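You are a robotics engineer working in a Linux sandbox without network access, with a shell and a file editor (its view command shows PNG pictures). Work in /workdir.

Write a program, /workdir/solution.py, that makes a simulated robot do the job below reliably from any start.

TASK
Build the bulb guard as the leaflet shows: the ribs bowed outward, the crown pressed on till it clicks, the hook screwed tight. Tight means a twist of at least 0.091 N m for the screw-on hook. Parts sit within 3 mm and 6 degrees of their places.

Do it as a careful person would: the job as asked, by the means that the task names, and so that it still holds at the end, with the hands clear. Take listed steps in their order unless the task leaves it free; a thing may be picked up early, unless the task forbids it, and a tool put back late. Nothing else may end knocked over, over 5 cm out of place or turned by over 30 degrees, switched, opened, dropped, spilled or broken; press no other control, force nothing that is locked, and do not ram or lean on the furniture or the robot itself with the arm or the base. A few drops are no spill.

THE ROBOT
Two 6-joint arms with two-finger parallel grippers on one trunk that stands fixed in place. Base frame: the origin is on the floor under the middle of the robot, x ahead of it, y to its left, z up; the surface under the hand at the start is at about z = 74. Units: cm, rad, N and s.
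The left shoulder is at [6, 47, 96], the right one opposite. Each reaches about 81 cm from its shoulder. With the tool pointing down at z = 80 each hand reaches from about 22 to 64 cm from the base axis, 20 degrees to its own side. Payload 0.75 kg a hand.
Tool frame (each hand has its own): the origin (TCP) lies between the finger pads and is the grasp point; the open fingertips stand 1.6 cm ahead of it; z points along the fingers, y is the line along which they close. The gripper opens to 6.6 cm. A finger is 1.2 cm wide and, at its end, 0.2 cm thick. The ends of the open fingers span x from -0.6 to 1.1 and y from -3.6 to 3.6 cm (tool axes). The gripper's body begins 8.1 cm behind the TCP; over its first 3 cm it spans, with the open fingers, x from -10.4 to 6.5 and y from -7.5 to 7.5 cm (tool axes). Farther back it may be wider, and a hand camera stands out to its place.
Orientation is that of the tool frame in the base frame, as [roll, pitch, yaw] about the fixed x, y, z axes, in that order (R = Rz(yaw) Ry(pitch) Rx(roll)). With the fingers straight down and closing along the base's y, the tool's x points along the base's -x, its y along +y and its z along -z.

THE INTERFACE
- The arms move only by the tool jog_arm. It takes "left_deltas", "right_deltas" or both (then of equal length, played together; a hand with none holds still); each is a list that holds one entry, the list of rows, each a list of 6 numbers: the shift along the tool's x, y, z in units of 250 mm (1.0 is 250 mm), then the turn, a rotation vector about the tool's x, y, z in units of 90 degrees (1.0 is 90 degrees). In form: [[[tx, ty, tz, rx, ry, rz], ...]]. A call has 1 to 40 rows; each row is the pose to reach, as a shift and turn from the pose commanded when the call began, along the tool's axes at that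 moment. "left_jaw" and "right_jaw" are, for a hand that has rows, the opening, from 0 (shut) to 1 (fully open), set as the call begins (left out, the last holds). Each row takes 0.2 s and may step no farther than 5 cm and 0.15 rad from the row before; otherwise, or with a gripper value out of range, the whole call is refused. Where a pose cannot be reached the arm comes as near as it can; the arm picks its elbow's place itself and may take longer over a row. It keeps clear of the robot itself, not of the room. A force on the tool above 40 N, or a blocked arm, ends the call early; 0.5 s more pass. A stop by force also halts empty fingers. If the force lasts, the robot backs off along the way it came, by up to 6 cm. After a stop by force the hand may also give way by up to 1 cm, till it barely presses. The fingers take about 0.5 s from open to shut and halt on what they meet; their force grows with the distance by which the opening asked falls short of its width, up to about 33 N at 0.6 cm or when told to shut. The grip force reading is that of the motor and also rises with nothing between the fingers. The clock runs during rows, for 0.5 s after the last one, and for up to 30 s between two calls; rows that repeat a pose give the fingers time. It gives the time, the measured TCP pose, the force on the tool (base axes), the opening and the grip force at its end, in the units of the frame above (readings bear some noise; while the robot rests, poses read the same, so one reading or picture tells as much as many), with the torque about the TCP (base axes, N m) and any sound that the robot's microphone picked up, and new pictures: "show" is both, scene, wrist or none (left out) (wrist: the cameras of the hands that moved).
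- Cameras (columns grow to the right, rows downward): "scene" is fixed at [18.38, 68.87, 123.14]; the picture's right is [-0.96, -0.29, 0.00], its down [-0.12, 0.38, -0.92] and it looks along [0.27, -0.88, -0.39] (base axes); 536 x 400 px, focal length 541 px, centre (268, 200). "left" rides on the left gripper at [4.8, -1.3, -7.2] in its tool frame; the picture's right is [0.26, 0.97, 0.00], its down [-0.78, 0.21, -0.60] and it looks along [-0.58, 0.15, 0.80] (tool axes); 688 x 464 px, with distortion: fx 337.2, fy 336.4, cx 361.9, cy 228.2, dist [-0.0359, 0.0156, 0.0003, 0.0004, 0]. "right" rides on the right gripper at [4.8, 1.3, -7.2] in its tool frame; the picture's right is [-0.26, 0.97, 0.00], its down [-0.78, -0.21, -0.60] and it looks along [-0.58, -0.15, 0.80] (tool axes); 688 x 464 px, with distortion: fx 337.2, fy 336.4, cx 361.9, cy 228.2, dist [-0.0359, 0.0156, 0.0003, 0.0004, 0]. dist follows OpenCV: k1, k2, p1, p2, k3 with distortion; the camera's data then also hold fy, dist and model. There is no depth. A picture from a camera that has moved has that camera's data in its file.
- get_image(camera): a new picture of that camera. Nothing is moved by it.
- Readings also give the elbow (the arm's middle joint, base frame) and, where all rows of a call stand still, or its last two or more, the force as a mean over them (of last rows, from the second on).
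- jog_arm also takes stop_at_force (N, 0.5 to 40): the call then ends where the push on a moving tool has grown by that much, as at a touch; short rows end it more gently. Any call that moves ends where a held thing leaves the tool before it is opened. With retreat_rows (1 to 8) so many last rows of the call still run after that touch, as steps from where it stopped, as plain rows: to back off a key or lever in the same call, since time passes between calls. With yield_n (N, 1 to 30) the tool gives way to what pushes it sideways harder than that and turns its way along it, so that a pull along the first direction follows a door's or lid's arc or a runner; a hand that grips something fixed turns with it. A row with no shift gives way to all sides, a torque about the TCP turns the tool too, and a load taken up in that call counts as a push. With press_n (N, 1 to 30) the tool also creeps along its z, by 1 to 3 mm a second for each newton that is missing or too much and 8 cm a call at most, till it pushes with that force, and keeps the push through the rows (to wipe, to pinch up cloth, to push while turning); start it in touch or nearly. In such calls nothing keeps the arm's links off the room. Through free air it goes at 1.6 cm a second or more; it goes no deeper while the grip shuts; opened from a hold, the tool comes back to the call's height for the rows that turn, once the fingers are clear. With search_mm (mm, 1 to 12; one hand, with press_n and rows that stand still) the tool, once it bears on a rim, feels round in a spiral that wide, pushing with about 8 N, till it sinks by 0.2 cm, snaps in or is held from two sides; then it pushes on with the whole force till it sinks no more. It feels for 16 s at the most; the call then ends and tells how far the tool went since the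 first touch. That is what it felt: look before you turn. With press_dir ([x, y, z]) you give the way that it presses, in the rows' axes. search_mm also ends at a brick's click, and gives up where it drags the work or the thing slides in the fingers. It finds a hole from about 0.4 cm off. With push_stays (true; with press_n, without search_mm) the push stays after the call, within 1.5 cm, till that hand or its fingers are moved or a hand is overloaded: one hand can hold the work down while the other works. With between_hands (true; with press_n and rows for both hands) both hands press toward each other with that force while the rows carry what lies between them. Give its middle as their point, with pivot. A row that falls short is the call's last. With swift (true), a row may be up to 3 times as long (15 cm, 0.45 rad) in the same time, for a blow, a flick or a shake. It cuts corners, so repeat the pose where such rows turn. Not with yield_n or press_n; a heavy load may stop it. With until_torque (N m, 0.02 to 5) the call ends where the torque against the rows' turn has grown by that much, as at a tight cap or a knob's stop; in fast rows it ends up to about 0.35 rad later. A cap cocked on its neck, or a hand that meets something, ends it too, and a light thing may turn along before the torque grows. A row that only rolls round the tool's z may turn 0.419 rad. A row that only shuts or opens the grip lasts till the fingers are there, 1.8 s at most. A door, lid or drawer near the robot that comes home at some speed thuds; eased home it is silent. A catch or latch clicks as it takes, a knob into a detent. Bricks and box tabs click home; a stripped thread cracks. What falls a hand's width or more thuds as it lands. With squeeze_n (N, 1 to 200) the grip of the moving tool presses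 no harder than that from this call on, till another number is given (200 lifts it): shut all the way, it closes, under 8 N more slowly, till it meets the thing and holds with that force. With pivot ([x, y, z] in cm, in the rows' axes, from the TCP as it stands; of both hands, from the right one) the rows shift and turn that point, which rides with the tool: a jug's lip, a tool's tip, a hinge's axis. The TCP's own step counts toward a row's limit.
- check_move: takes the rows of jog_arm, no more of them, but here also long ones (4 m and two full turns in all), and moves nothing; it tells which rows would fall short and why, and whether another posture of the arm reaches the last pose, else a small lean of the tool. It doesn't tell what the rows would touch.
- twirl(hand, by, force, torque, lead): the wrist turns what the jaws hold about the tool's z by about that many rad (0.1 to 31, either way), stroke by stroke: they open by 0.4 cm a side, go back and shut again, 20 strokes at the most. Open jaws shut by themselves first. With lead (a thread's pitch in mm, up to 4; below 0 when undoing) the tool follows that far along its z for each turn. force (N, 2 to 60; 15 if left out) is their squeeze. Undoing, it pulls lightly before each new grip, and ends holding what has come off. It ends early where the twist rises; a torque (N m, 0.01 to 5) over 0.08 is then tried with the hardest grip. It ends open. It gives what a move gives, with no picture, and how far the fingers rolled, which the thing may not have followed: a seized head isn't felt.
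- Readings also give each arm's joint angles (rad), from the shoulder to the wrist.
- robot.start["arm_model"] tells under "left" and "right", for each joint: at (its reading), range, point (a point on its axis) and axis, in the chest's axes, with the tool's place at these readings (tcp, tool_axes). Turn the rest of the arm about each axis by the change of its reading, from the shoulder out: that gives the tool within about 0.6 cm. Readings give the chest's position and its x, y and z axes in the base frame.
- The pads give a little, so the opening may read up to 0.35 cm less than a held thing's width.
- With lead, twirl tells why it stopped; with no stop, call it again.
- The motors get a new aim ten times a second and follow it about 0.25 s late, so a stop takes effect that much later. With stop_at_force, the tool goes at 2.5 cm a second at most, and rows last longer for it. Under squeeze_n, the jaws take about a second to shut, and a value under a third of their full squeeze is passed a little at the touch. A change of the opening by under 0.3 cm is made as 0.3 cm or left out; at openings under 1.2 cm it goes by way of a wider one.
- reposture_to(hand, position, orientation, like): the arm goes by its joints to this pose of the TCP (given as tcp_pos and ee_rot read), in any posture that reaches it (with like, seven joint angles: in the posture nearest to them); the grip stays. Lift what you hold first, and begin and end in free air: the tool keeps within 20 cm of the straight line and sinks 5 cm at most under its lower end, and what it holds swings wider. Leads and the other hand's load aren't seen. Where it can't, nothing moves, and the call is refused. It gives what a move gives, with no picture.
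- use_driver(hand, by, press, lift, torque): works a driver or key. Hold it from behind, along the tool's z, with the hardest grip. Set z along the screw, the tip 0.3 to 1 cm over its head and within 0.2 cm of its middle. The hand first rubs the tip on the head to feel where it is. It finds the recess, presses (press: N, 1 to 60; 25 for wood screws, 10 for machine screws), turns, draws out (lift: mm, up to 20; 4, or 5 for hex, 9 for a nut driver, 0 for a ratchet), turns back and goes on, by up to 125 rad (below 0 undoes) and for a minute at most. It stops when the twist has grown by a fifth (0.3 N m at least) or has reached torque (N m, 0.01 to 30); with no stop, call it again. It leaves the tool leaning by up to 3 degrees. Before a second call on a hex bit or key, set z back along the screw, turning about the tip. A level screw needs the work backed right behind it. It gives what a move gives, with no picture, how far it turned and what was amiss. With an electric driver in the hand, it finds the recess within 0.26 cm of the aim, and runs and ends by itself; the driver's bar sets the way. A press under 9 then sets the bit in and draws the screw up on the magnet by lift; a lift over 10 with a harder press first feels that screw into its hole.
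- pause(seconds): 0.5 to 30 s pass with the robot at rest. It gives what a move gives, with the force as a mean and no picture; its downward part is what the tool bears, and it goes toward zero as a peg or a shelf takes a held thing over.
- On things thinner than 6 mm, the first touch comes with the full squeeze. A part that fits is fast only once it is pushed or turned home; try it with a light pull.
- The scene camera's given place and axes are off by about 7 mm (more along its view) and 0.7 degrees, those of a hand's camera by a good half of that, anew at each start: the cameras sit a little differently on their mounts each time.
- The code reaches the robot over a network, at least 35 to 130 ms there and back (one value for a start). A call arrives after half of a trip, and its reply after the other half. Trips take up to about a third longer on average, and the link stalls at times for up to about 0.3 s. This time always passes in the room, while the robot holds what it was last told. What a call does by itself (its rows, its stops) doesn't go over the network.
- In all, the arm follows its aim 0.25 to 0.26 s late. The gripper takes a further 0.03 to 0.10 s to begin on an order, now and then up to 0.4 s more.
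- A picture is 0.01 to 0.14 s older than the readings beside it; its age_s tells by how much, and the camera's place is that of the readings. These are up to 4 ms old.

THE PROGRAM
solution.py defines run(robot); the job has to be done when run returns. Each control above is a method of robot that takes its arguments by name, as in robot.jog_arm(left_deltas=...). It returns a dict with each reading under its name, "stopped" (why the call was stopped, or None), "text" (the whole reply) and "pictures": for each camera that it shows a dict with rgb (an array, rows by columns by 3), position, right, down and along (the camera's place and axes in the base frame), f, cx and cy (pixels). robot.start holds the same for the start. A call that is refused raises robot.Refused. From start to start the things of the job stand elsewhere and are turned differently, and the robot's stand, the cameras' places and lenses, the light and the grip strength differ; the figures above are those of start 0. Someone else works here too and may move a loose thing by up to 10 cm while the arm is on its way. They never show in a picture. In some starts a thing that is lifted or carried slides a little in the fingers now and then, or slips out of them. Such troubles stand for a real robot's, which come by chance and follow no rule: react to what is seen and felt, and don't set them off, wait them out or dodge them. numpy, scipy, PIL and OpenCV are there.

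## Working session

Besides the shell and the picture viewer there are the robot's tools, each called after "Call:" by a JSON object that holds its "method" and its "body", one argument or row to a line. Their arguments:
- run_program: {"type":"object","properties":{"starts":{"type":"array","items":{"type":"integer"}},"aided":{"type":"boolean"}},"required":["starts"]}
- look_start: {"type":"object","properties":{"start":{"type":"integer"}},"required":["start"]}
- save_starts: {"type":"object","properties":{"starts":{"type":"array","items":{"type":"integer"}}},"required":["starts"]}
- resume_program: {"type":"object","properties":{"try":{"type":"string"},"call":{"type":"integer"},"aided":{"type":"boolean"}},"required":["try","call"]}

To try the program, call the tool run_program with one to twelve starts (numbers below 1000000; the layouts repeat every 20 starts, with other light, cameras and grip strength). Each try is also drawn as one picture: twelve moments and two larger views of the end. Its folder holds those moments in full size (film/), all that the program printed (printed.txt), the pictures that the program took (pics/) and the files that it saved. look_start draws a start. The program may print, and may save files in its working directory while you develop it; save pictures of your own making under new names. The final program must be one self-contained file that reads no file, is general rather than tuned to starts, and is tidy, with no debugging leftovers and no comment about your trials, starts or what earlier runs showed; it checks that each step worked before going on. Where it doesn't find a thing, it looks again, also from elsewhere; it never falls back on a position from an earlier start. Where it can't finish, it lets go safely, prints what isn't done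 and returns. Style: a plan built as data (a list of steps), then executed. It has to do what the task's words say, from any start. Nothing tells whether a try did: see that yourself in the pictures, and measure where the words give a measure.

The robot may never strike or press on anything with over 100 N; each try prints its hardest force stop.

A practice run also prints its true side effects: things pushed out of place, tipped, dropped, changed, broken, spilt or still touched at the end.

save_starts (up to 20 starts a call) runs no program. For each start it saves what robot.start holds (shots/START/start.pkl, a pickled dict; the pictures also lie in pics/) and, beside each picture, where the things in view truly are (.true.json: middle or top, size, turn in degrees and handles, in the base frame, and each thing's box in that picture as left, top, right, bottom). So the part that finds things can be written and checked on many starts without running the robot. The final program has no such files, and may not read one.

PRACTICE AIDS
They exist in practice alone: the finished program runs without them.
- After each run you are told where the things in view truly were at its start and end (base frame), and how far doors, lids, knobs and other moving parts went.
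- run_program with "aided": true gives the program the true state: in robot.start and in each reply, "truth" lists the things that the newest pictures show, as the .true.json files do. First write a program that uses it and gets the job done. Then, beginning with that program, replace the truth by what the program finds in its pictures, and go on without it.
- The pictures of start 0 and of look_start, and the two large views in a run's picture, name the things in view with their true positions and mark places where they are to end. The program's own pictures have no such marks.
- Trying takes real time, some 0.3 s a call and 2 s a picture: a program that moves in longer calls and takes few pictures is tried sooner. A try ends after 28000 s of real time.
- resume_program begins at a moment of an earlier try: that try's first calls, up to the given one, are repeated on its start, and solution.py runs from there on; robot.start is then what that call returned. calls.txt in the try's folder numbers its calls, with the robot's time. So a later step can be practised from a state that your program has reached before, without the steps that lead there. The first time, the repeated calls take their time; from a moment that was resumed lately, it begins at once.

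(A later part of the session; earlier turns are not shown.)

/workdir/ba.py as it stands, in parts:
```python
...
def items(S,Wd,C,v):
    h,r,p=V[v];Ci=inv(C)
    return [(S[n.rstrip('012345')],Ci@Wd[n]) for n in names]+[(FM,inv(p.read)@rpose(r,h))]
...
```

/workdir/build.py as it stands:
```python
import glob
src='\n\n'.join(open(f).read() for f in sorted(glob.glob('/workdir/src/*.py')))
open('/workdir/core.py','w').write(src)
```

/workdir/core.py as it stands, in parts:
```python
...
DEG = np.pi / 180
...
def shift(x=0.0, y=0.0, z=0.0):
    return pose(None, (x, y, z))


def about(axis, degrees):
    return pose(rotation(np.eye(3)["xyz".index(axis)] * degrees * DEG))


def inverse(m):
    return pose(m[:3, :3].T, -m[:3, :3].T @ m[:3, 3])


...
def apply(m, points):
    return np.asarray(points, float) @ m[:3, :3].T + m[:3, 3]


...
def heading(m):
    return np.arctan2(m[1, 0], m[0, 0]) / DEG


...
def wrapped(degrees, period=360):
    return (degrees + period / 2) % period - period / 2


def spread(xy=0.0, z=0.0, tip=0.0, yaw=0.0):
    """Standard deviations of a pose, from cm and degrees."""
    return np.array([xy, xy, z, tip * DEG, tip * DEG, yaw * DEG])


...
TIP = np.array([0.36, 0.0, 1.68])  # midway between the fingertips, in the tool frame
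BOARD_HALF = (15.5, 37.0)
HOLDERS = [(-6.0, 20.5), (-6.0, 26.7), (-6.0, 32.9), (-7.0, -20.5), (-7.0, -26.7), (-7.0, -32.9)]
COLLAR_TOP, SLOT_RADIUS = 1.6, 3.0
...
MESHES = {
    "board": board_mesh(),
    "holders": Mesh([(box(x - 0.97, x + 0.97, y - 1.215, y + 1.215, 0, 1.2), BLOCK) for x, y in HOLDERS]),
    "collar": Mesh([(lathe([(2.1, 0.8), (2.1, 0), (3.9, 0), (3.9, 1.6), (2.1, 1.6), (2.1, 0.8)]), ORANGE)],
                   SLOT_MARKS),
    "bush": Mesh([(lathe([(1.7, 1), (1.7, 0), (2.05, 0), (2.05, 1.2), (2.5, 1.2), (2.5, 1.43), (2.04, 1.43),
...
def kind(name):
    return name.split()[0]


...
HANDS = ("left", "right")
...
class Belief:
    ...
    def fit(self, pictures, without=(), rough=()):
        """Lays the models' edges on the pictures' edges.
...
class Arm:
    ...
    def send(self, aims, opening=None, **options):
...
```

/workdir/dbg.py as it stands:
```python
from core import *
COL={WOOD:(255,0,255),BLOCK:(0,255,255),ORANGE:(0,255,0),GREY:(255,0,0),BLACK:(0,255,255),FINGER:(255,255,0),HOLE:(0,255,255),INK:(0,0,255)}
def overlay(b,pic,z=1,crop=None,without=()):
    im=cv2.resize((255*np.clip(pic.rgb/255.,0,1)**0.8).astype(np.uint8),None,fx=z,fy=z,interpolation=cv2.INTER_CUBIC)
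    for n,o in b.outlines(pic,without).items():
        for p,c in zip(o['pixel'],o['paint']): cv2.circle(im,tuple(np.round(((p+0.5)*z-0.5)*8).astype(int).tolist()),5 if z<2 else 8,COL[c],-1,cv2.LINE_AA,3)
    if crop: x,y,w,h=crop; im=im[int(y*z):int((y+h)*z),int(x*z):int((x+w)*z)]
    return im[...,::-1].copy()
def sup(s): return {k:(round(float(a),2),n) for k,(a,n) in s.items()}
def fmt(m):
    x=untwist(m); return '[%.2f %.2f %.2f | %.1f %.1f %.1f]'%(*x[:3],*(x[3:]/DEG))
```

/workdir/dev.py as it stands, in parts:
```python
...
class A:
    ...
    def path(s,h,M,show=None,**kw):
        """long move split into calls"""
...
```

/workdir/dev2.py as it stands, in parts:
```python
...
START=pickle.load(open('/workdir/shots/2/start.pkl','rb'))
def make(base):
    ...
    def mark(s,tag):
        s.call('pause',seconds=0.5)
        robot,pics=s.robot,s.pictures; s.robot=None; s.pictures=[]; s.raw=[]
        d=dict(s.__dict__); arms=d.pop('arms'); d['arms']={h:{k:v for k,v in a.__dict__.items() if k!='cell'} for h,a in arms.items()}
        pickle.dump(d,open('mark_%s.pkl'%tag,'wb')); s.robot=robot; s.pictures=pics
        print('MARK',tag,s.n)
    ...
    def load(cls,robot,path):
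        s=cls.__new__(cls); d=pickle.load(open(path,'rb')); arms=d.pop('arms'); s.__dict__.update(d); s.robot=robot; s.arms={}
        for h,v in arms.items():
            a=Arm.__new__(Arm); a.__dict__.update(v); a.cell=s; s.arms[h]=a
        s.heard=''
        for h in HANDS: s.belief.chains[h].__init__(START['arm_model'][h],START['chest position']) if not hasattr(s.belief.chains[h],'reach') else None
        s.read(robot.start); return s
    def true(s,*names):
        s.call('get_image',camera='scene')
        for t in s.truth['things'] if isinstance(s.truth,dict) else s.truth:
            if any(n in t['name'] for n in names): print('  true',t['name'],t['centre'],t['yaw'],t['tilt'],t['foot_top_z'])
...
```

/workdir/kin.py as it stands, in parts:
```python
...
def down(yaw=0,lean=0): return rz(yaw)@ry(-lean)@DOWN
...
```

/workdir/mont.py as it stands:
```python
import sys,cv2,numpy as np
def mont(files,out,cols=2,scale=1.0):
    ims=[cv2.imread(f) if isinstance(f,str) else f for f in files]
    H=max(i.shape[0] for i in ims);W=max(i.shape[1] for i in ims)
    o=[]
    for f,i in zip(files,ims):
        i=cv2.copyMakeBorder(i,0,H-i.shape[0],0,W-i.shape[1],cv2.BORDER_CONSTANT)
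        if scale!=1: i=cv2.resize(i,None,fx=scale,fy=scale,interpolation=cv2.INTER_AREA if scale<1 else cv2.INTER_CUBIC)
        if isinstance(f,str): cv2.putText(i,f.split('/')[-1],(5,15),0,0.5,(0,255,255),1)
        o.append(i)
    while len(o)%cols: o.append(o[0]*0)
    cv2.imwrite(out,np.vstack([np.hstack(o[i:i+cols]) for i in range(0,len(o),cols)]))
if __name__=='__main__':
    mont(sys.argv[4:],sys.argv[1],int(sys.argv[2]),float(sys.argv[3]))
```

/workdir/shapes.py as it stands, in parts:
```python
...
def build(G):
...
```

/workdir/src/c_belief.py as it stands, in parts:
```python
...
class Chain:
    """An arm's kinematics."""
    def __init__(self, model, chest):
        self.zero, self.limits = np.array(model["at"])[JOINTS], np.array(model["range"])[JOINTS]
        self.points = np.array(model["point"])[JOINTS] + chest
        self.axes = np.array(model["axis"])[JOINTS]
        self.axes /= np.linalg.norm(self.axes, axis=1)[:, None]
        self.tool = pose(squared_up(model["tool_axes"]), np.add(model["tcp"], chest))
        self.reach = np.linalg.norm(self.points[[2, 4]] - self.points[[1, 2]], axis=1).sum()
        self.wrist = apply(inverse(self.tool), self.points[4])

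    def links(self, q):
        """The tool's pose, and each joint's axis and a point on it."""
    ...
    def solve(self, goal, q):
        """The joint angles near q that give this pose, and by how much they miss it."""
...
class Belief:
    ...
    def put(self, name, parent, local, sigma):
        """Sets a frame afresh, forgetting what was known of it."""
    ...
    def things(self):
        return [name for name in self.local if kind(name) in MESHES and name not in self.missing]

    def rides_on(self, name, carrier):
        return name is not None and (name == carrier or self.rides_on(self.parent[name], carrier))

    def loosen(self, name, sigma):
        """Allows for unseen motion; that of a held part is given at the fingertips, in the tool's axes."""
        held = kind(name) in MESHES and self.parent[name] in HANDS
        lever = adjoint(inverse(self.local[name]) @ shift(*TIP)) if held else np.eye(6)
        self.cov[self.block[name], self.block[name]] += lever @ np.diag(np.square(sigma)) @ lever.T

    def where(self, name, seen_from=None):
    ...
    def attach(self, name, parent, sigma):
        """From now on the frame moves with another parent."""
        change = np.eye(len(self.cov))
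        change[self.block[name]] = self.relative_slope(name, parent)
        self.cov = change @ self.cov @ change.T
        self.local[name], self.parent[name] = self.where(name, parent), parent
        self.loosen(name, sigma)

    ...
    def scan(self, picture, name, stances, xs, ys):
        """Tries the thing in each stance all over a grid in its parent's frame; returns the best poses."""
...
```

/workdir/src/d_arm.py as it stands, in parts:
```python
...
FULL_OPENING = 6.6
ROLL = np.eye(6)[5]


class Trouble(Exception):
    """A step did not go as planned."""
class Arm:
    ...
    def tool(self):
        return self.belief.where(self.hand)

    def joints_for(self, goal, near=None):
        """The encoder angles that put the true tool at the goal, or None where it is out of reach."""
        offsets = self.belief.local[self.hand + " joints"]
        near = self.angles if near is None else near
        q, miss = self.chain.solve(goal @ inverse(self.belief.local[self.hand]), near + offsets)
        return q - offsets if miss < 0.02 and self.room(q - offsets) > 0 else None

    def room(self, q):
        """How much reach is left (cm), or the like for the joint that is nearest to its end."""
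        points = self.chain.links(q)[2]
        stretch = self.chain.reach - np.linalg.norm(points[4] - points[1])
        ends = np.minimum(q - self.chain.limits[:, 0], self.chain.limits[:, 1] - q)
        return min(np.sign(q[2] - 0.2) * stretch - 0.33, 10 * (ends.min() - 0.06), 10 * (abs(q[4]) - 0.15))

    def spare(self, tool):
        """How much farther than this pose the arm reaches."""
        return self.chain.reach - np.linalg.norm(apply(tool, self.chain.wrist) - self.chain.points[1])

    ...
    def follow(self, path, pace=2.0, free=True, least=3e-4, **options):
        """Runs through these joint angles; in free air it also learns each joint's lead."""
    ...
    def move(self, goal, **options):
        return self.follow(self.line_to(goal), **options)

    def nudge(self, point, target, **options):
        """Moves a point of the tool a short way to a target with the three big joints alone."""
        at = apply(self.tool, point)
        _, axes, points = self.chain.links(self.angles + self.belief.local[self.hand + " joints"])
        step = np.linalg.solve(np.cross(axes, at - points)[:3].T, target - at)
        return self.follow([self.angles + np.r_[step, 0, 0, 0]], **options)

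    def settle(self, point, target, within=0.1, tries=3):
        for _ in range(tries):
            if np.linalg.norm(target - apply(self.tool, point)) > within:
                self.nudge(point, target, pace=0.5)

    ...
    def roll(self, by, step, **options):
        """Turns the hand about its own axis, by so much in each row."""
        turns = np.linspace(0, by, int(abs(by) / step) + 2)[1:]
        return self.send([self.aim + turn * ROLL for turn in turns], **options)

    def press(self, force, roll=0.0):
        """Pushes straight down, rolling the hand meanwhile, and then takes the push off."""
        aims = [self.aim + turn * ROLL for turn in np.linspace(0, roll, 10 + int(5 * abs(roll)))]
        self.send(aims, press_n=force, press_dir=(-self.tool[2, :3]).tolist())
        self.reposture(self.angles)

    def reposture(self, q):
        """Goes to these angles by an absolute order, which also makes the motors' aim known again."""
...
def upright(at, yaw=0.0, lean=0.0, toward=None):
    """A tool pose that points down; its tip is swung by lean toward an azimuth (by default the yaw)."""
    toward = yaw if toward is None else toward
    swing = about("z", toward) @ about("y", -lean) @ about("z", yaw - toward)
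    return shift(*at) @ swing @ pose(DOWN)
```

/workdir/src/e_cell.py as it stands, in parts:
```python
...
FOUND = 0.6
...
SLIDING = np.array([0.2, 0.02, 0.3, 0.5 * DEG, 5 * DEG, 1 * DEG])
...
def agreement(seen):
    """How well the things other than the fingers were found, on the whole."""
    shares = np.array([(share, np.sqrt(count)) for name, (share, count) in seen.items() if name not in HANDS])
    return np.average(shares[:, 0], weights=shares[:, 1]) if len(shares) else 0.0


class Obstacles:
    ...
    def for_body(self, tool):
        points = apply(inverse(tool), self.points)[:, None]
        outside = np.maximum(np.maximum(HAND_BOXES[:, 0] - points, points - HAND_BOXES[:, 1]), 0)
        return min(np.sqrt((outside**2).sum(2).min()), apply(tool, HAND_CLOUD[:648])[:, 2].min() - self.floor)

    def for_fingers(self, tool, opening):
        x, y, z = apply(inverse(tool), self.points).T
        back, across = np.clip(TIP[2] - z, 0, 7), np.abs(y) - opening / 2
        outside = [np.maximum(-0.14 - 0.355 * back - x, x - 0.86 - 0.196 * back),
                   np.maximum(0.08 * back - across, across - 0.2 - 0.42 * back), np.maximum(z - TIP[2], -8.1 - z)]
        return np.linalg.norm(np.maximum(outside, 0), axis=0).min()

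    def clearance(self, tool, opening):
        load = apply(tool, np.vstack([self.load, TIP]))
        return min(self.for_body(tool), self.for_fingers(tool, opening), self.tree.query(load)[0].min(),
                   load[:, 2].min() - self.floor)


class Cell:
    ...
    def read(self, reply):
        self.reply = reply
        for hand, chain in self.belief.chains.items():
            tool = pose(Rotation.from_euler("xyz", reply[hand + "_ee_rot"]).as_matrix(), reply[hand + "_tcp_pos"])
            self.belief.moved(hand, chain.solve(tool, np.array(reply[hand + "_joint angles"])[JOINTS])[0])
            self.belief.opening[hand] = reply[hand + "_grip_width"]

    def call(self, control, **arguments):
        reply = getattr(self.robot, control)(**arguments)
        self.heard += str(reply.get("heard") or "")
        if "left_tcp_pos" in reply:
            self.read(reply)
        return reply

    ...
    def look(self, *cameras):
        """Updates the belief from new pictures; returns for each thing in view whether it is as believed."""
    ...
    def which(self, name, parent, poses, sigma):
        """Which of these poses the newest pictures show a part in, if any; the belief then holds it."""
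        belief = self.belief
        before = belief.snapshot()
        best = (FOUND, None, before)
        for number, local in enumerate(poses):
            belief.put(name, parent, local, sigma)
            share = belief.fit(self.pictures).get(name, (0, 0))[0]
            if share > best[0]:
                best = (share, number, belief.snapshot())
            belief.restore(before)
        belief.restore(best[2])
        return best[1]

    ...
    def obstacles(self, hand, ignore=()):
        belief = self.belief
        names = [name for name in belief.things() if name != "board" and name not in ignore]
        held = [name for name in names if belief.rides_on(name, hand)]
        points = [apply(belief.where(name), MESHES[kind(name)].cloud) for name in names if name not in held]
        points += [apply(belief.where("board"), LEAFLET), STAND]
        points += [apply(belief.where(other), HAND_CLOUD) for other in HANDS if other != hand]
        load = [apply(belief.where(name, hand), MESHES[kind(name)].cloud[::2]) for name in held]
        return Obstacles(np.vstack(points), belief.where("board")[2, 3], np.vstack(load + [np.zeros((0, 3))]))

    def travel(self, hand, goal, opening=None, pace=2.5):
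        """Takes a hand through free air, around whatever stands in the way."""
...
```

```bash
cd /workdir && python3 - <<'E'
p='src/d_arm.py'; s=open(p).read()
old=s[s.index("        offsets = self.belief.local[self.hand + \" joints\"]\n        near ="):s.index("    def room(self, q):")]
new='''        if self.spare(goal) < 0.1:
            return None
        offsets = self.belief.local[self.hand + " joints"]
        for seed in [self.angles, *POSTURES] if near is None else [near]:
            q, miss = self.chain.solve(goal @ inverse(self.belief.local[self.hand]), seed + offsets)
            if miss < 0.02 and self.room(q - offsets) > 0:
                return q - offsets
        return None

'''
s=s.replace(old,new)
s=s.replace("10 * (abs(q[4]) - 0.15))","10 * (q[4] - 0.15))")
s=s.replace("ROLL = np.eye(6)[5]\n","ROLL = np.eye(6)[5]\nPOSTURES = np.array([[0.8, 0.6, 1.5, turn, 1.3, 0.0] for turn in (1.3, -1.3)])\n")
open(p,'w').write(s)
p='src/e_cell.py'; s=open(p).read()
s=s.replace('''        best = (FOUND, None, before)
''','''        best = (FOUND, None, before)
        family = [other for other in belief.things() if belief.rides_on(other, name)] + [name]
''')
s=s.replace('''            share = belief.fit(self.pictures).get(name, (0, 0))[0]
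''','''            share = agreement({other: found for other, found in belief.fit(self.pictures).items() if other in family})
''')
open(p,'w').write(s)
E
python3 - <<'E'
import sys; sys.path.insert(0,'/workdir')
import os; os.chdir('/workdir'); os.system('python3 build.py')
from dev2 import *
st=START
for h in HANDS:
    c=Chain(st['arm_model'][h],st['chest position']); print(c.axes,c.zero,c.limits.T)
E
```

```text
[[ 0.    0.   -1.  ]
 [ 0.64  0.77  0.  ]
 [ 0.64  0.77  0.  ]
 [-0.77  0.64  0.09]
 [ 0.64  0.77  0.  ]
 [ 0.01 -0.01  1.  ]] [ 0.69  0.07  1.59 -0.    1.49  0.69] [[-3.05 -1.82  0.03 -3.05 -1.83 -3.05]
 [ 3.05  1.22  3.11  3.05  2.2   3.05]]
[[ 0.    0.    1.  ]
 [-0.8   0.61  0.  ]
 [-0.8   0.61  0.  ]
 [ 0.6   0.79 -0.15]
 [-0.8   0.61  0.  ]
 [-0.01 -0.01 -1.  ]] [0.92 0.37 1.35 0.   1.44 0.92] [[-3.05 -1.82  0.03 -3.05 -1.83 -3.05]
 [ 3.05  1.22  3.11  3.05  2.2   3.05]]
```

```bash
cd /workdir && python3 - <<'E'
p='src/d_arm.py'; s=open(p).read()
s=s.replace("ROLL = np.eye(6)[5]\n","").replace("turn * ROLL","turn * self.chain.roll")
open(p,'w').write(s)
p='src/c_belief.py'; s=open(p).read()
s=s.replace('''        self.wrist = apply(inverse(self.tool), self.points[4])
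''','''        self.wrist = apply(inverse(self.tool), self.points[4])
        self.roll = np.eye(6)[5] * np.sign(self.axes[5] @ self.tool[:3, 2])
''')
open(p,'w').write(s)
E
git mv 2>/dev/null; mv src/f_job.py my/f_job_old.py
cat > src/f_hands.py <<'E'
# ---------------------------------------------------------------- handling parts

SIDE = {"left": 1, "right": -1}
OTHER = {"left": "right", "right": "left"}
LOOSE = ("collar", "crown", "hoop", "bush", "hook")
RIBS = [f"rib {k + 1}" for k in range(6)]
IN_HAND = np.array([0.01, 0.003, 0.02, 0.05 * DEG, 0.05 * DEG, 0.1 * DEG])
RADIUS = {"collar": 3.9, "bush": 2.5, "hoop": 5.9, "crown": 4.3, "hook": 1.7}
KEEP_AWAY = {"bush": 7.5, "hoop": 13.0, "crown": 14.5, "hook": 14.0}  # from where the guard is built


class NoGrip(Trouble):
    """No hand can take a part in a way that suits its goal."""


def pinch(at, yaw, lean=0.0):
    """The tool pose with the fingertips at this point, leaning about the line along which they close."""
    return upright(at, yaw, lean) @ shift(*-TIP)


def grips(at, every, yaws=(0,)):
    """Tool poses all around a part, each with its lean."""
    return [(about("z", turn) @ shift(z=0.008 * abs(lean)) @ pinch(at, yaw, lean), abs(lean))
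            for turn in range(0, 360, every) for yaw in yaws for lean in (0, 8, -8, 16, -16, 26, -26)]


def turned(place, every):
    return [place @ about("z", turn) for turn in range(0, 360, every)]


def flat(local):
    return shift(*local[:2, 3]) @ about("z", heading(local))


# For each kind of part: the grip's width, how far the fingers open for it, and the grips in its frame.
RIB_GRIP = pinch((0.75, 0, 11.2), 0)
GRASP = {"collar": (1.8, 3.6, grips((3.0, 0, 0.45), 30, (90, -90))),
         "bush": (4.05, 5.8, grips((0, 0, 1.8), 30)),
         "rib": (1.0, 3.0, [(RIB_GRIP, 0)]),
         "hoop": (0.4, 2.4, grips((5.74, 0, 0.8), 60, (90, -90))),
         "crown": (2.38, 4.2, grips((0, 0, 1.45), 30)),
         "hook": (2.55, 4.6, grips((-0.24, 0, 0.3), 180))}


class Handler(Cell):
    """Finds parts, picks them up and sets them down."""

    site = np.eye(4)

    def rest(self, hand):
        goal = upright((26, 28 * SIDE[hand], self.belief.where("board")[2, 3] + 27), -25 * SIDE[hand])
        if np.linalg.norm(self.arms[hand].tool[:3, 3] - goal[:3, 3]) > 4:
            self.travel(hand, goal)

    def view(self, hand, target, distance, steeps=(80, 65, 50), sides=(0, 30, -30, 60, -60)):
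        """Brings a hand's camera to where it sees this point ahead of its fingertips."""
        arm, room = self.arms[hand], self.obstacles(hand)
        aim = self.mounts[hand] @ about("x", 17)
        outward = np.arctan2(*(target - arm.chain.points[0])[1::-1]) / DEG
        for steep, side in itertools.product(steeps, sides):
            camera = shift(*target) @ about("z", outward + side - 90) @ about("x", -90 - steep) @ shift(z=-distance)
            goal = camera @ about("z", 180) @ inverse(aim)
            if room.clearance(goal, FULL_OPENING) > 3 and arm.joints_for(goal) is not None:
                return self.travel(hand, goal, FULL_OPENING)
        raise Trouble(f"the {hand} camera cannot see {np.round(target)}")

    def holder(self, name):
        return self.belief.parent[name] if self.belief.parent[name] in HANDS else None

    def best_grip(self, hand, name, candidates, goals):
        """The worth, grip and goal that best suit both the part where it is and the part at that goal."""
        arm, room, here = self.arms[hand], self.obstacles(hand, [name, OTHER[hand]]), self.belief.where(name)

        def worth(tool):
            if arm.spare(shift(z=2.5) @ tool) < 0.3:
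                return -np.inf
            body = min(room.for_body(shift(z=z) @ tool) for z in (0, 3))
            fingers = room.for_fingers(tool, GRASP[kind(name)][1])
            q = arm.joints_for(shift(z=2.5) @ tool) if body > 0.8 and fingers > 0.15 else None
            if q is None:
                return -np.inf
            return min(body, 4) + 3 * min(fingers, 1) + min(arm.room(q), 2.5) - 0.3 * abs(q[5])

        ranked = sorted(((worth(here @ grip) - lean / 8, k) for k, (grip, lean) in enumerate(candidates)))
        best = (-np.inf, None, None)
        for at_start, k in ranked[::-1]:
            if at_start + 8.5 <= best[0] or np.isinf(at_start):
                break
            for goal in goals:
                total = at_start + worth(goal @ candidates[k][0])
                if total > best[0]:
                    best = (total, candidates[k][0], goal)
        return best

    def take(self, name, goals, most_lean=90):
        """Picks a part up with the hand and grip that suit one of its goals best; returns hand and goal."""
        belief, hand = self.belief, self.holder(name)
        if hand:
            options = {hand: self.best_grip(hand, name, [(belief.where(hand, name), 0)], goals)}
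        else:
            candidates = [(grip, lean) for grip, lean in GRASP[kind(name)][2] if lean <= most_lean]
            options = {hand: self.best_grip(hand, name, candidates, goals) for hand in HANDS}
        hand = max(options, key=lambda hand: options[hand][0])
        _, grip, goal = options[hand]
        if grip is None:
            raise NoGrip(f"no hand has a grip on the {name}")
        if not self.holder(name):
            self.rest(OTHER[hand])
            self.pick(hand, name, grip)
        return hand, goal

    def fetch(self, name, goals, most_lean=90):
        """Takes a part; one that lies awkwardly is first set down at a better place."""
        try:
            return self.take(name, goals, most_lean)
        except NoGrip:
            self.park(name)
            return self.take(name, goals, most_lean)

    def pick(self, hand, name, grip):
        arm, belief = self.arms[hand], self.belief
        width, opening, _ = GRASP[kind(name)]
        hover = max(z for z in (2.5, 4.0, 6.0) if z == 2.5 or arm.spare(shift(z=z) @ belief.where(name) @ grip) > 1)
        for height in (hover, 2.4, 0.0):
            goal = shift(z=height) @ belief.where(name) @ grip
            if height == hover:
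                self.travel(hand, goal, opening)
            else:
                arm.move(goal, pace=1.0)
                arm.settle(TIP, apply(goal, TIP), 0.15)
            if not self.look(hand).get(name, height == 0):
                belief.missing.add(name)
                raise Trouble(f"the {name} is not where it was")
        arm.settle(TIP, apply(belief.where(name) @ grip, TIP), 0.15)
        arm.grip(0.0, rows=5)
        if abs(arm.opening - width + 0.12) > 0.25:
            raise Trouble(f"the {hand} hand did not get the {name} (opening {arm.opening} cm)")
        belief.attach(name, hand, np.array([0.1, 0.2, 0.05, 2 * DEG, 1 * DEG, 2 * DEG]))
        self.restlessness[name] = IN_HAND
        arm.move(shift(z=2.5) @ arm.tool, pace=0.7)
        self.look(hand)

    def origin(self, name):
        """Where a held part's origin is in the tool's frame."""
        return self.belief.where(name, self.holder(name))[:3, 3]

    def bring(self, name, place, heights, cameras=()):
        """Brings a held part to these heights over its place, looking at each of them."""
        hand = self.holder(name)
        arm = self.arms[hand]
        for height in heights:
            goal = shift(z=height) @ place() @ self.belief.where(hand, name)
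            if height == heights[0]:
                self.travel(hand, goal)
            else:
                arm.move(goal, pace=1.0)
                arm.settle(self.origin(name), place()[:3, 3] + [0, 0, height])
            if not self.look(hand, *cameras).get(name, True):
                raise Trouble(f"the {name} has shifted in the fingers")

    def sink(self, name, place, depth, attempts):
        """Touches a held part down lightly around its opening till it slides in by this depth."""
        hand, bias = self.holder(name), np.zeros(2)
        arm, belief = self.arms[hand], self.belief

        def offset():
            return (inverse(place()) @ belief.where(name))[:3, 3]

        for attempt in attempts:
            foot, reached = self.origin(name), depth
            x, y = 0.025 * np.sqrt(attempt) * np.array([np.cos(2.4 * attempt), np.sin(2.4 * attempt)]) - bias
            arm.move(place() @ shift(x, y, depth + 0.4) @ belief.where(hand, name), pace=0.5, free=False)
            arm.settle(foot, apply(place(), (x, y, depth + 0.3)))
            while reached > -0.1:
                arm.nudge(foot, apply(place(), (x, y, max(reached - 0.35, -0.2))), pace=0.2, free=False)
                if offset()[2] > reached - 0.15:
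                    break
                reached, (x, y) = offset()[2], (x, y) if offset()[2] > depth - 0.3 else (0, 0)
            bias += 0.35 * (np.clip(offset()[:2] - (x, y), -0.3, 0.3) - bias)
            self.look(hand)
            if offset()[2] < 0.25:
                return True
        return False

    def let_go(self, name, parent, local, sigma, opening, rise):
        """Opens the hand on a part that now rests at this pose, draws back and looks at it."""
        hand = self.holder(name)
        arm = self.arms[hand]
        arm.grip(opening)
        self.restlessness.pop(name)
        self.belief.put(name, parent, local, sigma)
        arm.move(shift(z=rise) @ arm.tool, pace=1.0)
        return self.look(hand).get(name, False)

    def put_down(self, name, goal):
        """Stands a held part on the board."""
        arm, belief = self.arms[self.holder(name)], self.belief
        place = inverse(belief.where("board")) @ goal
        self.bring(name, lambda: belief.where("board") @ place, (2.4, 0.6))
        arm.nudge(self.origin(name), apply(belief.where("board") @ place, (0, 0, -0.2)), pace=0.3, free=False)
        width = GRASP[name][0]
        if not self.let_go(name, "board", flat(belief.where(name, "board")), spread(0.15, yaw=2), width + 1.5, 3.5):
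            belief.missing.add(name)
            raise Trouble(f"the {name} is not where it was set down")

    def park(self, name):
        """Moves a part to a free place on the board where a hand takes it easily."""
        belief = self.belief
        board, here = belief.where("board"), belief.where(name, "board")[:2, 3]
        others = np.vstack([apply(belief.where(other, "board"), MESHES[kind(other)].cloud)
                            for other in belief.things() if other not in (name, "board")])
        low, tall = cKDTree(others[:, :2]), cKDTree(np.vstack([others[others[:, 2] > 8, :2], [[99, 99]]]))

        def worth(spot):
            reach = max(arm.spare(board @ upright((*spot, 9))) for arm in self.arms.values())
            margins = (low.query(spot)[0] - RADIUS[name] - 2, tall.query(spot)[0] - 8, reach - 1.5,
                       np.linalg.norm(spot - self.site[:2, 3]) - KEEP_AWAY[name], 1.5)
            return min(margins) - 0.03 * np.linalg.norm(spot - here)

        spots = itertools.product(*[np.arange(RADIUS[name] + 2 - half, half - RADIUS[name] - 2) for half in BOARD_HALF])
        spot = max(np.array(list(spots)), key=worth)
        self.put_down(name, self.take(name, turned(board @ shift(*spot), 30))[1])
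E
cat > src/g_job.py <<'E'
# ---------------------------------------------------------------- the job

# Heights over the collar's underside, and over the crown's.
BUSH_SEAT, RIB_SEAT, HOOP_SEAT, CROWN_SEAT, RIB_TOP = 0.4, 0.25, 7.02, 13.05, 14.05
BOSS_TOP, STUD_TOP = 2.53, 3.33
NUT_GRIP = 1.98  # the TCP's height over the hook's underside
SLOT_AZIMUTHS = (30, 90, 150)


class Builder(Handler):
    def survey(self):
        """Finds the jig board, and with it how each arm's readings differ from the truth."""
        belief = self.belief
        for hand, arm in self.arms.items():
            arm.reposture(arm.joints_for(upright((30, 24 * SIDE[hand], 109))))
        for hand, arm in self.arms.items():
            arm.follow([arm.joints_for(upright((37, 22 * SIDE[hand], 107), 0, -20))], pace=3, opening=FULL_OPENING)
            picture = self.picture(hand)
            belief.fit([picture], without=belief.things(), rough=[([hand], 30)])
            if hand == "left":
                belief.put("board", None, np.eye(4), spread())
                stances = [shift(z=76) @ about("z", yaw) for yaw in range(-15, 16, 3)]
                place = belief.scan(picture, "board", stances, np.arange(30, 62.0), np.arange(-25, 26.0))[0][1]
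                belief.put("board", None, place, spread(4, 1, 0, 5))
                belief.put("holders", "board", np.eye(4), spread())
                for name, (x, y) in zip(RIBS, HOLDERS):
                    belief.put(name, "board", shift(x, y) @ about("y", 3.2), spread(0.03, 0.02, 1, 1))
            if agreement(belief.fit([picture], rough=[(belief.things(), 50)])) < 0.7:
                raise Trouble("the jig board was not found")
        for hand, y in (("left", 12), ("right", -12), ("left", 22), ("right", -22), ("left", 2), ("right", -2)):
            self.view(hand, apply(belief.where("board"), (0, y, 0)), 34)
            self.look(hand)
            for name in LOOSE:
                if name not in belief.things():
                    self.spot(name)
            self.rest(hand)
            if hand == "right" and all(name in belief.things() for name in LOOSE):
                return
        raise Trouble("parts are missing")

    def on_collar(self, local):
        return lambda: self.belief.where("collar") @ local

    def in_the_way(self, site):
        return [name for name, distance in KEEP_AWAY.items() if self.belief.parent[name] == "board"
                and np.linalg.norm(self.belief.where(name, "board")[:2, 3] - site[:2, 3]) < distance]

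    def set_collar(self):
        """Stands the collar where both hands reach their slots from straight above."""
        board = self.belief.where("board")

        def worth(site):
            spare = [arm.spare(board @ site @ about("z", SIDE[hand] * azimuth) @ shift(SLOT_RADIUS, 0, 3.2) @ RIB_GRIP)
                     for hand, arm in self.arms.items() for azimuth in SLOT_AZIMUTHS]
            spare.append(self.arms["right"].spare(board @ site @ upright((0, 0, 19.4))) + 0.3)
            return min(*spare, 2.5) - 0.6 * len(self.in_the_way(site)) - 0.02 * np.linalg.norm(site[:2, 3])

        self.site = max((shift(x, y) for x in np.arange(-11.4, 0.1) for y in np.arange(-15, 15.1, 0.25)), key=worth)
        for name in self.in_the_way(self.site):
            self.park(name)
        self.put_down("collar", self.take("collar", turned(board @ self.site @ about("z", 30), 60))[1])

    def set_bush(self):
        belief = self.belief
        hand, goal = self.fetch("bush", turned(belief.where("collar") @ shift(z=BUSH_SEAT), 30))
        seat = inverse(belief.where("collar")) @ goal
        self.bring("bush", self.on_collar(seat), (3.0, 1.9))
        self.restlessness["collar"] = spread(0.05, yaw=0.5)
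        if not self.sink("bush", self.on_collar(seat), COLLAR_TOP - BUSH_SEAT, range(10)):
            raise Trouble("the bush did not go into the collar")
        if not self.let_go("bush", "collar", seat, spread(0.03, 0.03, 0.3), 5.4, 3.0):
            raise Trouble("the bush is not in the collar")
        self.restlessness.pop("collar")

    def set_rib(self, name, azimuth):
        """Stands a rib in the slot that faces this way."""
        belief = self.belief
        turn = 60 * round((azimuth - heading(belief.where("collar"))) / 60)
        seat = about("z", turn) @ shift(SLOT_RADIUS, 0, RIB_SEAT)
        over_wood = belief.where("board") @ shift(2.2, 0, 3.0) @ shift(*HOLDERS[RIBS.index(name)])
        hand, _ = self.take(name, [belief.where("collar") @ seat])
        arm = self.arms[hand]
        for attempts in np.split(np.arange(24), 4):
            self.travel(hand, over_wood @ belief.where(hand, name))
            belief.loosen(name, SLIDING / 3)
            self.look(hand)
            self.bring(name, self.on_collar(seat), (3.0, 2.1))
            self.restlessness["collar"] = spread(0.05, yaw=0.5)
            if self.sink(name, self.on_collar(seat), COLLAR_TOP - RIB_SEAT, attempts):
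                break
            arm.move(shift(z=1.8) @ arm.tool, pace=0.7)
        else:
            raise Trouble(f"{name} did not go into its slot")
        if not self.let_go(name, "collar", seat @ about("y", 2.7), spread(0.03, 0.03, 1.5, 1.5), 1.9, 3.5):
            raise Trouble(f"{name} is not in its slot")
        self.restlessness[name] = spread(tip=0.4)
        self.restlessness.pop("collar")

    def set_hoop(self):
        belief = self.belief
        hand, goal = self.fetch("hoop", turned(belief.where("collar") @ shift(z=RIB_TOP - 0.8) @ about("z", 30), 60))
        local = inverse(belief.where("collar")) @ goal
        x, y = (local @ belief.where(hand, "hoop"))[:2, 3]
        seat = about("z", heading(local) - wrapped(np.arctan2(y, x) / DEG - 30, 60))
        self.bring("hoop", self.on_collar(seat), (RIB_TOP + 1.5, 12.0, 10.6, 9.7))
        for name in RIBS:
            belief.put(name, "collar", self.seat_of(name) @ about("y", 0.7), spread(0.03, 0.03, 1.5, 1.5))
        if not self.let_go("hoop", "collar", seat @ shift(z=HOOP_SEAT), spread(0.1, 0.15, 1.5), 1.0, 5.5):
            raise Trouble("the hoop does not rest on the ribs' nubs")

    def seat_of(self, rib):
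        return about("z", 60 * round(heading(self.belief.where(rib, "collar")) / 60)) @ shift(SLOT_RADIUS, 0, RIB_SEAT)

    def watch(self, hand, height):
        """Turns a free hand's camera on the guard at this height."""
        self.view(hand, apply(self.belief.where("collar"), (0, 0, height)), 24, steeps=(30, 40, 50, 60))

    def set_crown(self):
        belief = self.belief
        hand, goal = self.fetch("crown", turned(belief.where("collar") @ shift(z=CROWN_SEAT), 30))
        arm, seat = self.arms[hand], inverse(belief.where("collar")) @ goal
        place = self.on_collar(seat)
        self.bring("crown", place, (2.5,))
        self.watch(OTHER[hand], RIB_TOP - 3)
        self.bring("crown", place, (2.4, 1.6), [OTHER[hand]])
        self.restlessness["collar"], self.heard = spread(0.05, yaw=0.5), ""
        for height in (0.8, 0.4, 0.0):
            arm.nudge(self.origin("crown"), apply(place(), (0, 0, height)), pace=0.2, free=False)
        for force in (5, 10, 18, 26):
            if "snap" not in self.heard:
                arm.press(force)
        if "snap" not in self.heard:
            raise Trouble("the crown did not click")
        if not self.let_go("crown", "collar", seat, spread(0.05, 0.05, 0.3), 4.0, 3.0):
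            raise Trouble("the crown is not on the ribs")
        self.restlessness.pop("collar")

    def start_hook(self):
        """Sets the hook on the stud, turns it till the thread bites, and tries it with a light pull."""
        belief = self.belief
        hand, goal = self.fetch("hook", turned(belief.where("crown") @ shift(z=STUD_TOP - 1.5), 30), most_lean=0)
        arm = self.arms[hand]
        q = arm.joints_for(shift(z=2.5) @ goal @ belief.where(hand, "hook"))
        seat = inverse(belief.where("collar")) @ goal @ shift(z=1.5) @ about("z", (q @ arm.chain.roll + 2.6) / DEG)
        place = self.on_collar(seat)
        self.bring("hook", place, (1.0,))
        self.watch(OTHER[hand], CROWN_SEAT)
        self.bring("hook", place, (0.9, 0.4), [OTHER[hand]])
        self.restlessness["collar"] = spread(0.08, yaw=1)
        arm.settle(self.origin("hook"), apply(place(), (0, 0, 0.3)), 0.08, tries=5)
        arm.nudge(self.origin("hook"), apply(place(), (0, 0, -0.3)), pace=0.2, free=False)
        arm.press(4, roll=5.2)
        self.look(hand, OTHER[hand])
        standing, hanging, low = belief.where("collar", "board"), belief.where("collar", hand), arm.tool[:3, 3]
        arm.settle((0, 0, 0), low + [0, 0, 0.7], 0.25)
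        self.pictures = [self.picture(camera) for camera in HANDS]
        raised = belief.where(hand, "board") @ hanging
        bitten = self.which("collar", "board", [standing, raised], spread(0.15, 0.08, 0.7, 1)) == 1
        arm.settle((0, 0, 0), low - [0, 0, 0.05], 0.15)
        belief.put("collar", "board", flat(standing), spread(0.2, 0.02, 0.5, 2))
        self.look(hand, OTHER[hand])
        if not bitten:
            raise Trouble("the hook's thread did not bite")

    def steady(self, hand):
        """Pinches the crown's rim from the side, between two ribs."""
        arm, room = self.arms[hand], self.obstacles(hand, ["crown"])
        self.rest(hand)

        def worth(grip):
            tools = [self.belief.where("collar") @ grip @ shift(z=back) for back in (0, -5)]
            angles = [arm.joints_for(tool) for tool in tools]
            if any(q is None for q in angles):
                return -np.inf
            return (min(*map(arm.room, angles), 2) + min(*map(room.for_body, tools), 3)
                    + 2 * min(room.for_fingers(tools[0], 2.8), 1) - 0.3 * abs(angles[0][3]))

        grip = max((about("z", gap) @ shift(3.6, 0, CROWN_SEAT + 0.62) @ about("z", askew) @ about("x", side)
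                    @ pinch((0, 0, 0), 0, -90)
                    for gap in range(30, 360, 60) for askew in (0, 12, -12, 24, -24) for side in (90, -90)), key=worth)
        place = self.on_collar(grip)
        self.travel(hand, place() @ shift(z=-5), 2.8)
        for back in (2, 0):
            self.look(hand)
            arm.move(place() @ shift(z=-back), pace=1.0)
        self.look(hand)
        arm.settle(TIP, apply(place(), TIP), 0.12)
        arm.grip(0.0, rows=5)
        if not 0.9 < arm.opening < 1.4:
            raise Trouble(f"the {hand} hand did not get the crown's rim")
E
cat > my/tighten.txt <<'E'
E
python3 build.py; sed -i 's/base=base or Worker/base=base or Builder/' dev2.py; sed -i "s/not hasattr(s.belief.chains\[h\],'reach')/not hasattr(s.belief.chains[h],'roll')/" dev2.py
python3 - <<'E'
p='/workdir/src/e_cell.py'; s=open(p).read()
s=s.replace("for other in HANDS if other != hand]\n        load","for other in HANDS if other not in (hand, *ignore)]\n        load")
open(p,'w').write(s)
E
python3 build.py
cat > solution.py <<'E'
import sys; sys.path.insert(0,'/workdir')
from dev2 import *
def run(robot):
    w=make(Builder).load(robot,'/workdir/runs/026_start2/mark_turned.pkl'); b=w.belief
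    h='right';a=w.arms[h]; l=w.arms['left']; n='hook'; w.verbose=True
    for r in RIBS: b.put(r,'collar',about('z',60*round(heading(b.where(r,'collar'))/60))@shift(3,0,.25)@about('y',.7),spread(.03,.03,.3,.5))
    a.reposture(a.angles); w.look('right','left')
    w.steady('left'); print('left opening',l.opening,l.angles)
    w.restlessness['collar']=spread(.1,.05,.5,yaw=1)
    w.look('left'); w.mark('held'); w.true('hook','crown','collar')
    b.missing.add('hook'); w.verbose=False
    home=apply(b.where('crown'),(0,0,2.53+1.98))
    for i in range(13):
        a.grip(5.0); a.roll(-np.pi,.4); w.look('right')
        tcp=(home+apply(b.where('crown'),(0,0,2.53+1.98)))/2; a.settle((0,0,0),tcp,0.15)
        a.grip(0,rows=4); s='%d op %.2f at %s |'%(i,a.opening,b.where(h,'crown')[:3,3])
        r=a.roll(np.pi,.1,until_torque=.1); print(s,r['right_wrist_torque'],a.angles[5],l.opening); w.true('collar')
        if r['stopped']: break
    w.mark('tight'); w.true('hook','collar')
    for k in range(10):
        r=a.roll(.03,.02); r=w.call('pause',seconds=1); print('%.3f %.3f %s %s'%(a.aim[5],a.angles[5],r['right_wrist_torque'],r['left_ft_force']))
        if k%5==4: w.true('hook','collar')
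    a.grip(5.); l.grip(2.8); w.look('left')
E
```

```text
(no output)
```

Call:
{"method": "resume_program", "body": {
  "try": "026_start2",
  "call": 446,
  "aided": true
}}

```text
start 2: the program ran to its end; ended at 1174 s after 121 calls; force stops 0; side effects: none; picture: runs/037_start2/film.png
truly, at the start (base frame, cm): guard collar middle [43.1, -0.6, 76.9], turned -92.0 degrees; holder bush middle [36.0, 12.6, 77.3], turned -92.0 degrees; curved guard rib middle [39.4, 20.0, 82.9], turned -2.0 degrees; curved guard rib middle [39.6, 26.2, 82.9], turned -2.0 degrees; curved guard rib middle [39.8, 32.4, 82.9], turned -2.0 degrees; curved guard rib middle [37.2, -21.0, 82.9], turned -2.0 degrees; curved guard rib middle [37.0, -27.2, 82.9], turned -2.0 degrees; curved guard rib middle [36.9, -33.4, 82.9], turned -2.0 degrees; guard hoop middle [51.1, 18.1, 76.8], turned -92.0 degrees; guard crown middle [51.1, -17.9, 77.7], turned -92.0 degrees; screw-on hook middle [35.7, -13.0, 78.9], turned -92.0 degrees; bulb guard jig board middle [43.1, -0.6, 75.6], turned -92.0 degrees; bulb guard leaflet middle [73.3, 5.2, 87.3], turned -93.0 degrees
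truly, at the end (base frame, cm): guard collar middle [31.7, 1.8, 76.9], turned -107.0 degrees; holder bush middle [31.6, 1.8, 77.7], turned 13.0 degrees; curved guard rib middle [35.9, 2.8, 83.2], turned 13.0 degrees; curved guard rib middle [32.8, 5.7, 83.3], turned 73.0 degrees; curved guard rib middle [28.8, 5.1, 83.2], turned 132.0 degrees; curved guard rib middle [34.8, -1.2, 83.2], turned -47.0 degrees; curved guard rib middle [30.5, -2.3, 83.2], turned -105.0 degrees; curved guard rib middle [27.5, 0.9, 83.2], turned -167.0 degrees; guard hoop middle [31.7, 1.9, 83.8], turned -139.0 degrees; guard crown middle [31.7, 1.8, 90.8], turned -106.0 degrees; screw-on hook middle [31.6, 1.8, 94.3], turned -163.0 degrees; bulb guard jig board middle [43.1, -0.6, 75.6], turned -92.0 degrees; bulb guard leaflet middle [73.3, 5.2, 87.3], turned -93.0 degrees
rew-on hook [31.1, 1.6, 95.0] -83.0 0 [92.2, 97.8]
0 op 2.48 at [0.06 0.14 4.75] | [0.05, 0.06, 0.02] 2.5680614037555864 1.16
  true guard collar [31.5, 1.7, 77.0] -104.0 2 [76.1, 77.9]
1 op 2.48 at [0.11 0.02 4.62] | [0.18, 0.06, -0.02] 2.575664788172869 1.17
  true guard collar [31.8, 1.6, 77.1] -103.0 2 [76.1, 78.0]
2 op 2.48 at [-0.14  0.01  4.56] | [-0.1, 0.1, 0.05] 2.5751494588868216 1.16
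  true guard collar [31.9, 1.7, 77.1] -103.0 3 [76.0, 78.1]
3 op 2.48 at [-0.07  0.1   4.44] | [0.14, 0.05, 0.02] 2.578292419890559 1.16
  true guard collar [31.9, 1.6, 77.1] -103.0 3 [76.1, 78.2]
4 op 2.48 at [-0.09  0.06  4.34] | [0.16, 0.04, 0.01] 2.5817543936941174 1.16
  true guard collar [31.9, 1.6, 77.1] -103.0 3 [76.1, 78.2]
5 op 2.45 at [0.06 0.23 4.45] | [0.19, -0.1, 0.02] 2.5811193043336775 1.16
  true guard collar [31.7, 1.7, 77.2] -103.0 3 [76.1, 78.2]
6 op 2.33 at [0.08 0.16 4.49] | [0.2, 0.02, 0.03] 2.5843936384125126 1.16
  true guard collar [31.7, 1.6, 77.1] -105.0 3 [76.1, 78.2]
7 op 2.30 at [0.18 0.14 4.37] | [0.04, 0.03, 0.01] 2.589584204672269 1.16
  true guard collar [31.7, 1.5, 77.2] -105.0 3 [76.1, 78.2]
8 op 2.34 at [0.21 0.17 4.41] | [-0.02, 0.17, 0.02] 2.592539268140124 1.16
  true guard collar [31.8, 1.7, 77.1] -105.0 3 [76.0, 78.2]
9 op 2.30 at [0.05 0.   4.16] | [0.01, 0.04, 0.07] 2.598722882278331 1.14
  true guard collar [31.7, 1.5, 77.2] -105.0 3 [76.1, 78.2]
   call 539 jog_arm stopped in row 8 (right hand): the torque grew by the amount asked; c=m {}
10 op 2.34 at [0.19 0.08 4.51] | [0.08, 0.13, -0.13] 0.14688108477399142 1.14
  true guard collar [31.8, 1.8, 77.1] -104.0 3 [76.0, 78.2]
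MARK tight 541
  true guard collar [31.8, 1.8, 77.1] -104.0 3 [76.0, 78.2]
  true screw-on hook [30.9, 1.4, 94.5] -148.0 3 [91.6, 97.4]
0.177 0.152 [-0.03, 0.1, 0.09] [-0.9, 1.1, -0.2]
0.207 0.176 [0.0, 0.06, 0.11] [-1.1, 1.3, -0.7]
0.237 0.207 [0.04, 0.11, 0.14] [-1.0, 0.7, -0.6]
0.267 0.237 [0.07, 0.1, 0.13] [-0.5, 1.2, -0.2]
0.297 0.272 [0.16, 0.11, 0.1] [-0.7, 0.6, 0.6]
  true guard collar [31.8, 1.8, 77.1] -106.0 3 [76.0, 78.2]
  true screw-on hook [30.9, 1.5, 94.5] -155.0 3 [91.6, 97.4]
0.327 0.299 [0.1, 0.18, 0.13] [1.6, 0.7, 0.1]
0.357 0.327 [-0.02, 0.16, 0.16] [0.0, 0.0, -0.3]
0.387 0.358 [-0.02, 0.17, 0.15] [1.1, 0.0, -0.5]
0.417 0.385 [-0.03, 0.18, 0.14] [2.0, -0.3, -0.1]
0.447 0.415 [-0.03, 0.15, 0.16] [2.4, -2.2, 0.1]
  true guard collar [31.7, 1.8, 77.1] -107.0 3 [76.0, 78.2]
  true screw-on hook [30.8, 1.5, 94.5] -163.0 3 [91.6, 97.4]
```

```bash
cd /workdir && head -12 runs/037_start2/printed.txt | cut -c1-200; cd runs/037_start2; ls o*_l.jpg; python3 ../../mont.py ../../my/a.png 2 0.55 $(ls o*_l.jpg | tail -4)
```

```text
look 449 ('right', 'left') rib2:14/69 rib3:43/84 collar:54/39 bush:56/25
look 452 ('left',) rib2:9/130 rib3:58/73 rib5:29/56 collar:57/118 bush:41/54
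look 454 ('left',) rib2:13/157 rib3:57/94 rib5:32/59 collar:38/93 bush:41/76
look 456 ('left',) rib1:58/65 rib2:4/124 rib3:42/93 collar:56/48 bush:41/46
left opening 1.17 [ 0.55  0.9   1.4   1.47  1.72 -0.74]
look 459 ('left',) rib1:38/37 rib2:4/122 rib3:43/95 collar:58/48 bush:39/46
MARK held 460
  true guard collar [31.2, 1.8, 76.9] -105.0 0 [76.1, 77.8]
  true guard crown [31.1, 1.7, 90.8] -104.0 0 [89.1, 92.5]
  true screw-on hook [31.1, 1.6, 95.0] -83.0 0 [92.2, 97.8]
0 op 2.48 at [0.06 0.14 4.75] | [0.05, 0.06, 0.02] 2.5680614037555864 1.16
  true guard collar [31.5, 1.7, 77.0] -104.0 2 [76.1, 77.9]
o0449_l.jpg
o0452_l.jpg
o0454_l.jpg
o0456_l.jpg
o0459_l.jpg
o0567_l.jpg
```

View /workdir/my/a.png

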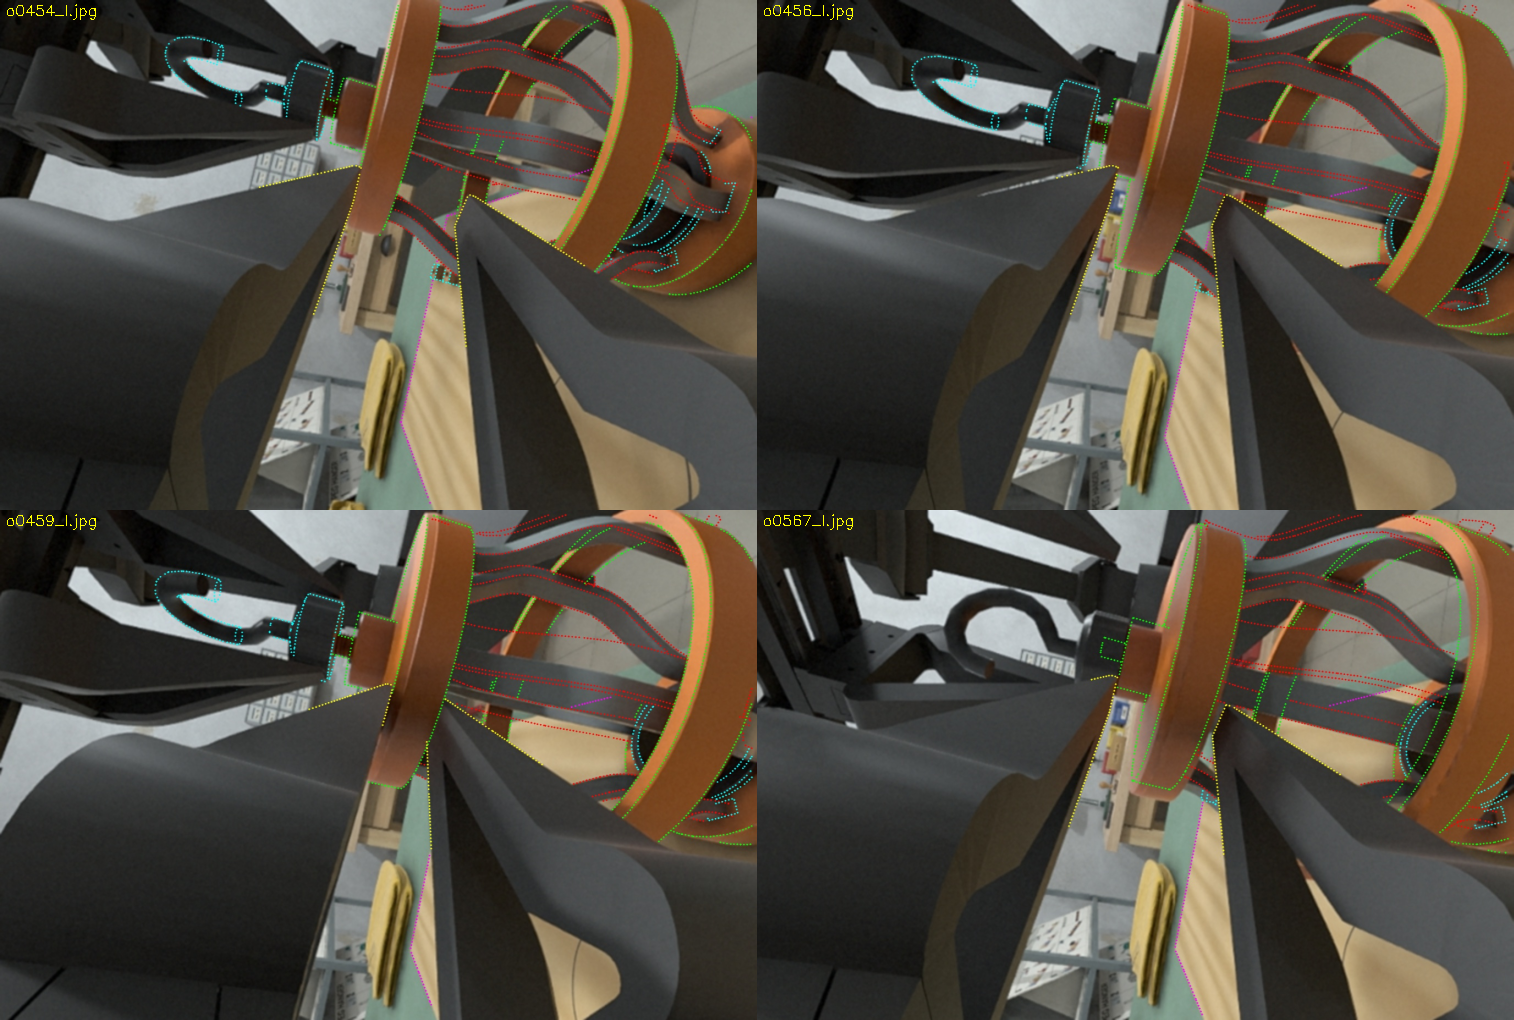

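```bash
cd /workdir && cat > solution.py <<'E'
import sys; sys.path.insert(0,'/workdir')
from dev2 import *
def run(robot):
    w=make(Builder).load(robot,'/workdir/runs/037_start2/mark_tight.pkl'); b=w.belief
    h='right';a=w.arms[h]; l=w.arms['left']
    for k in range(22):
        r=a.send([a.aim+a.chain.roll*.05]+[a.aim+a.chain.roll*.1]*6); w.call('get_image',camera='scene')
        T={t['name']:t for t in (w.truth['things'] if isinstance(w.truth,dict) else w.truth)}
        print('%.3f %.3f %s'%(a.aim[5],a.angles[5],r['right_wrist_torque']),T['screw-on hook']['yaw'],T['guard crown']['yaw'],T['guard crown']['tilt'],a.opening)
E
```

```text
(no output)
```

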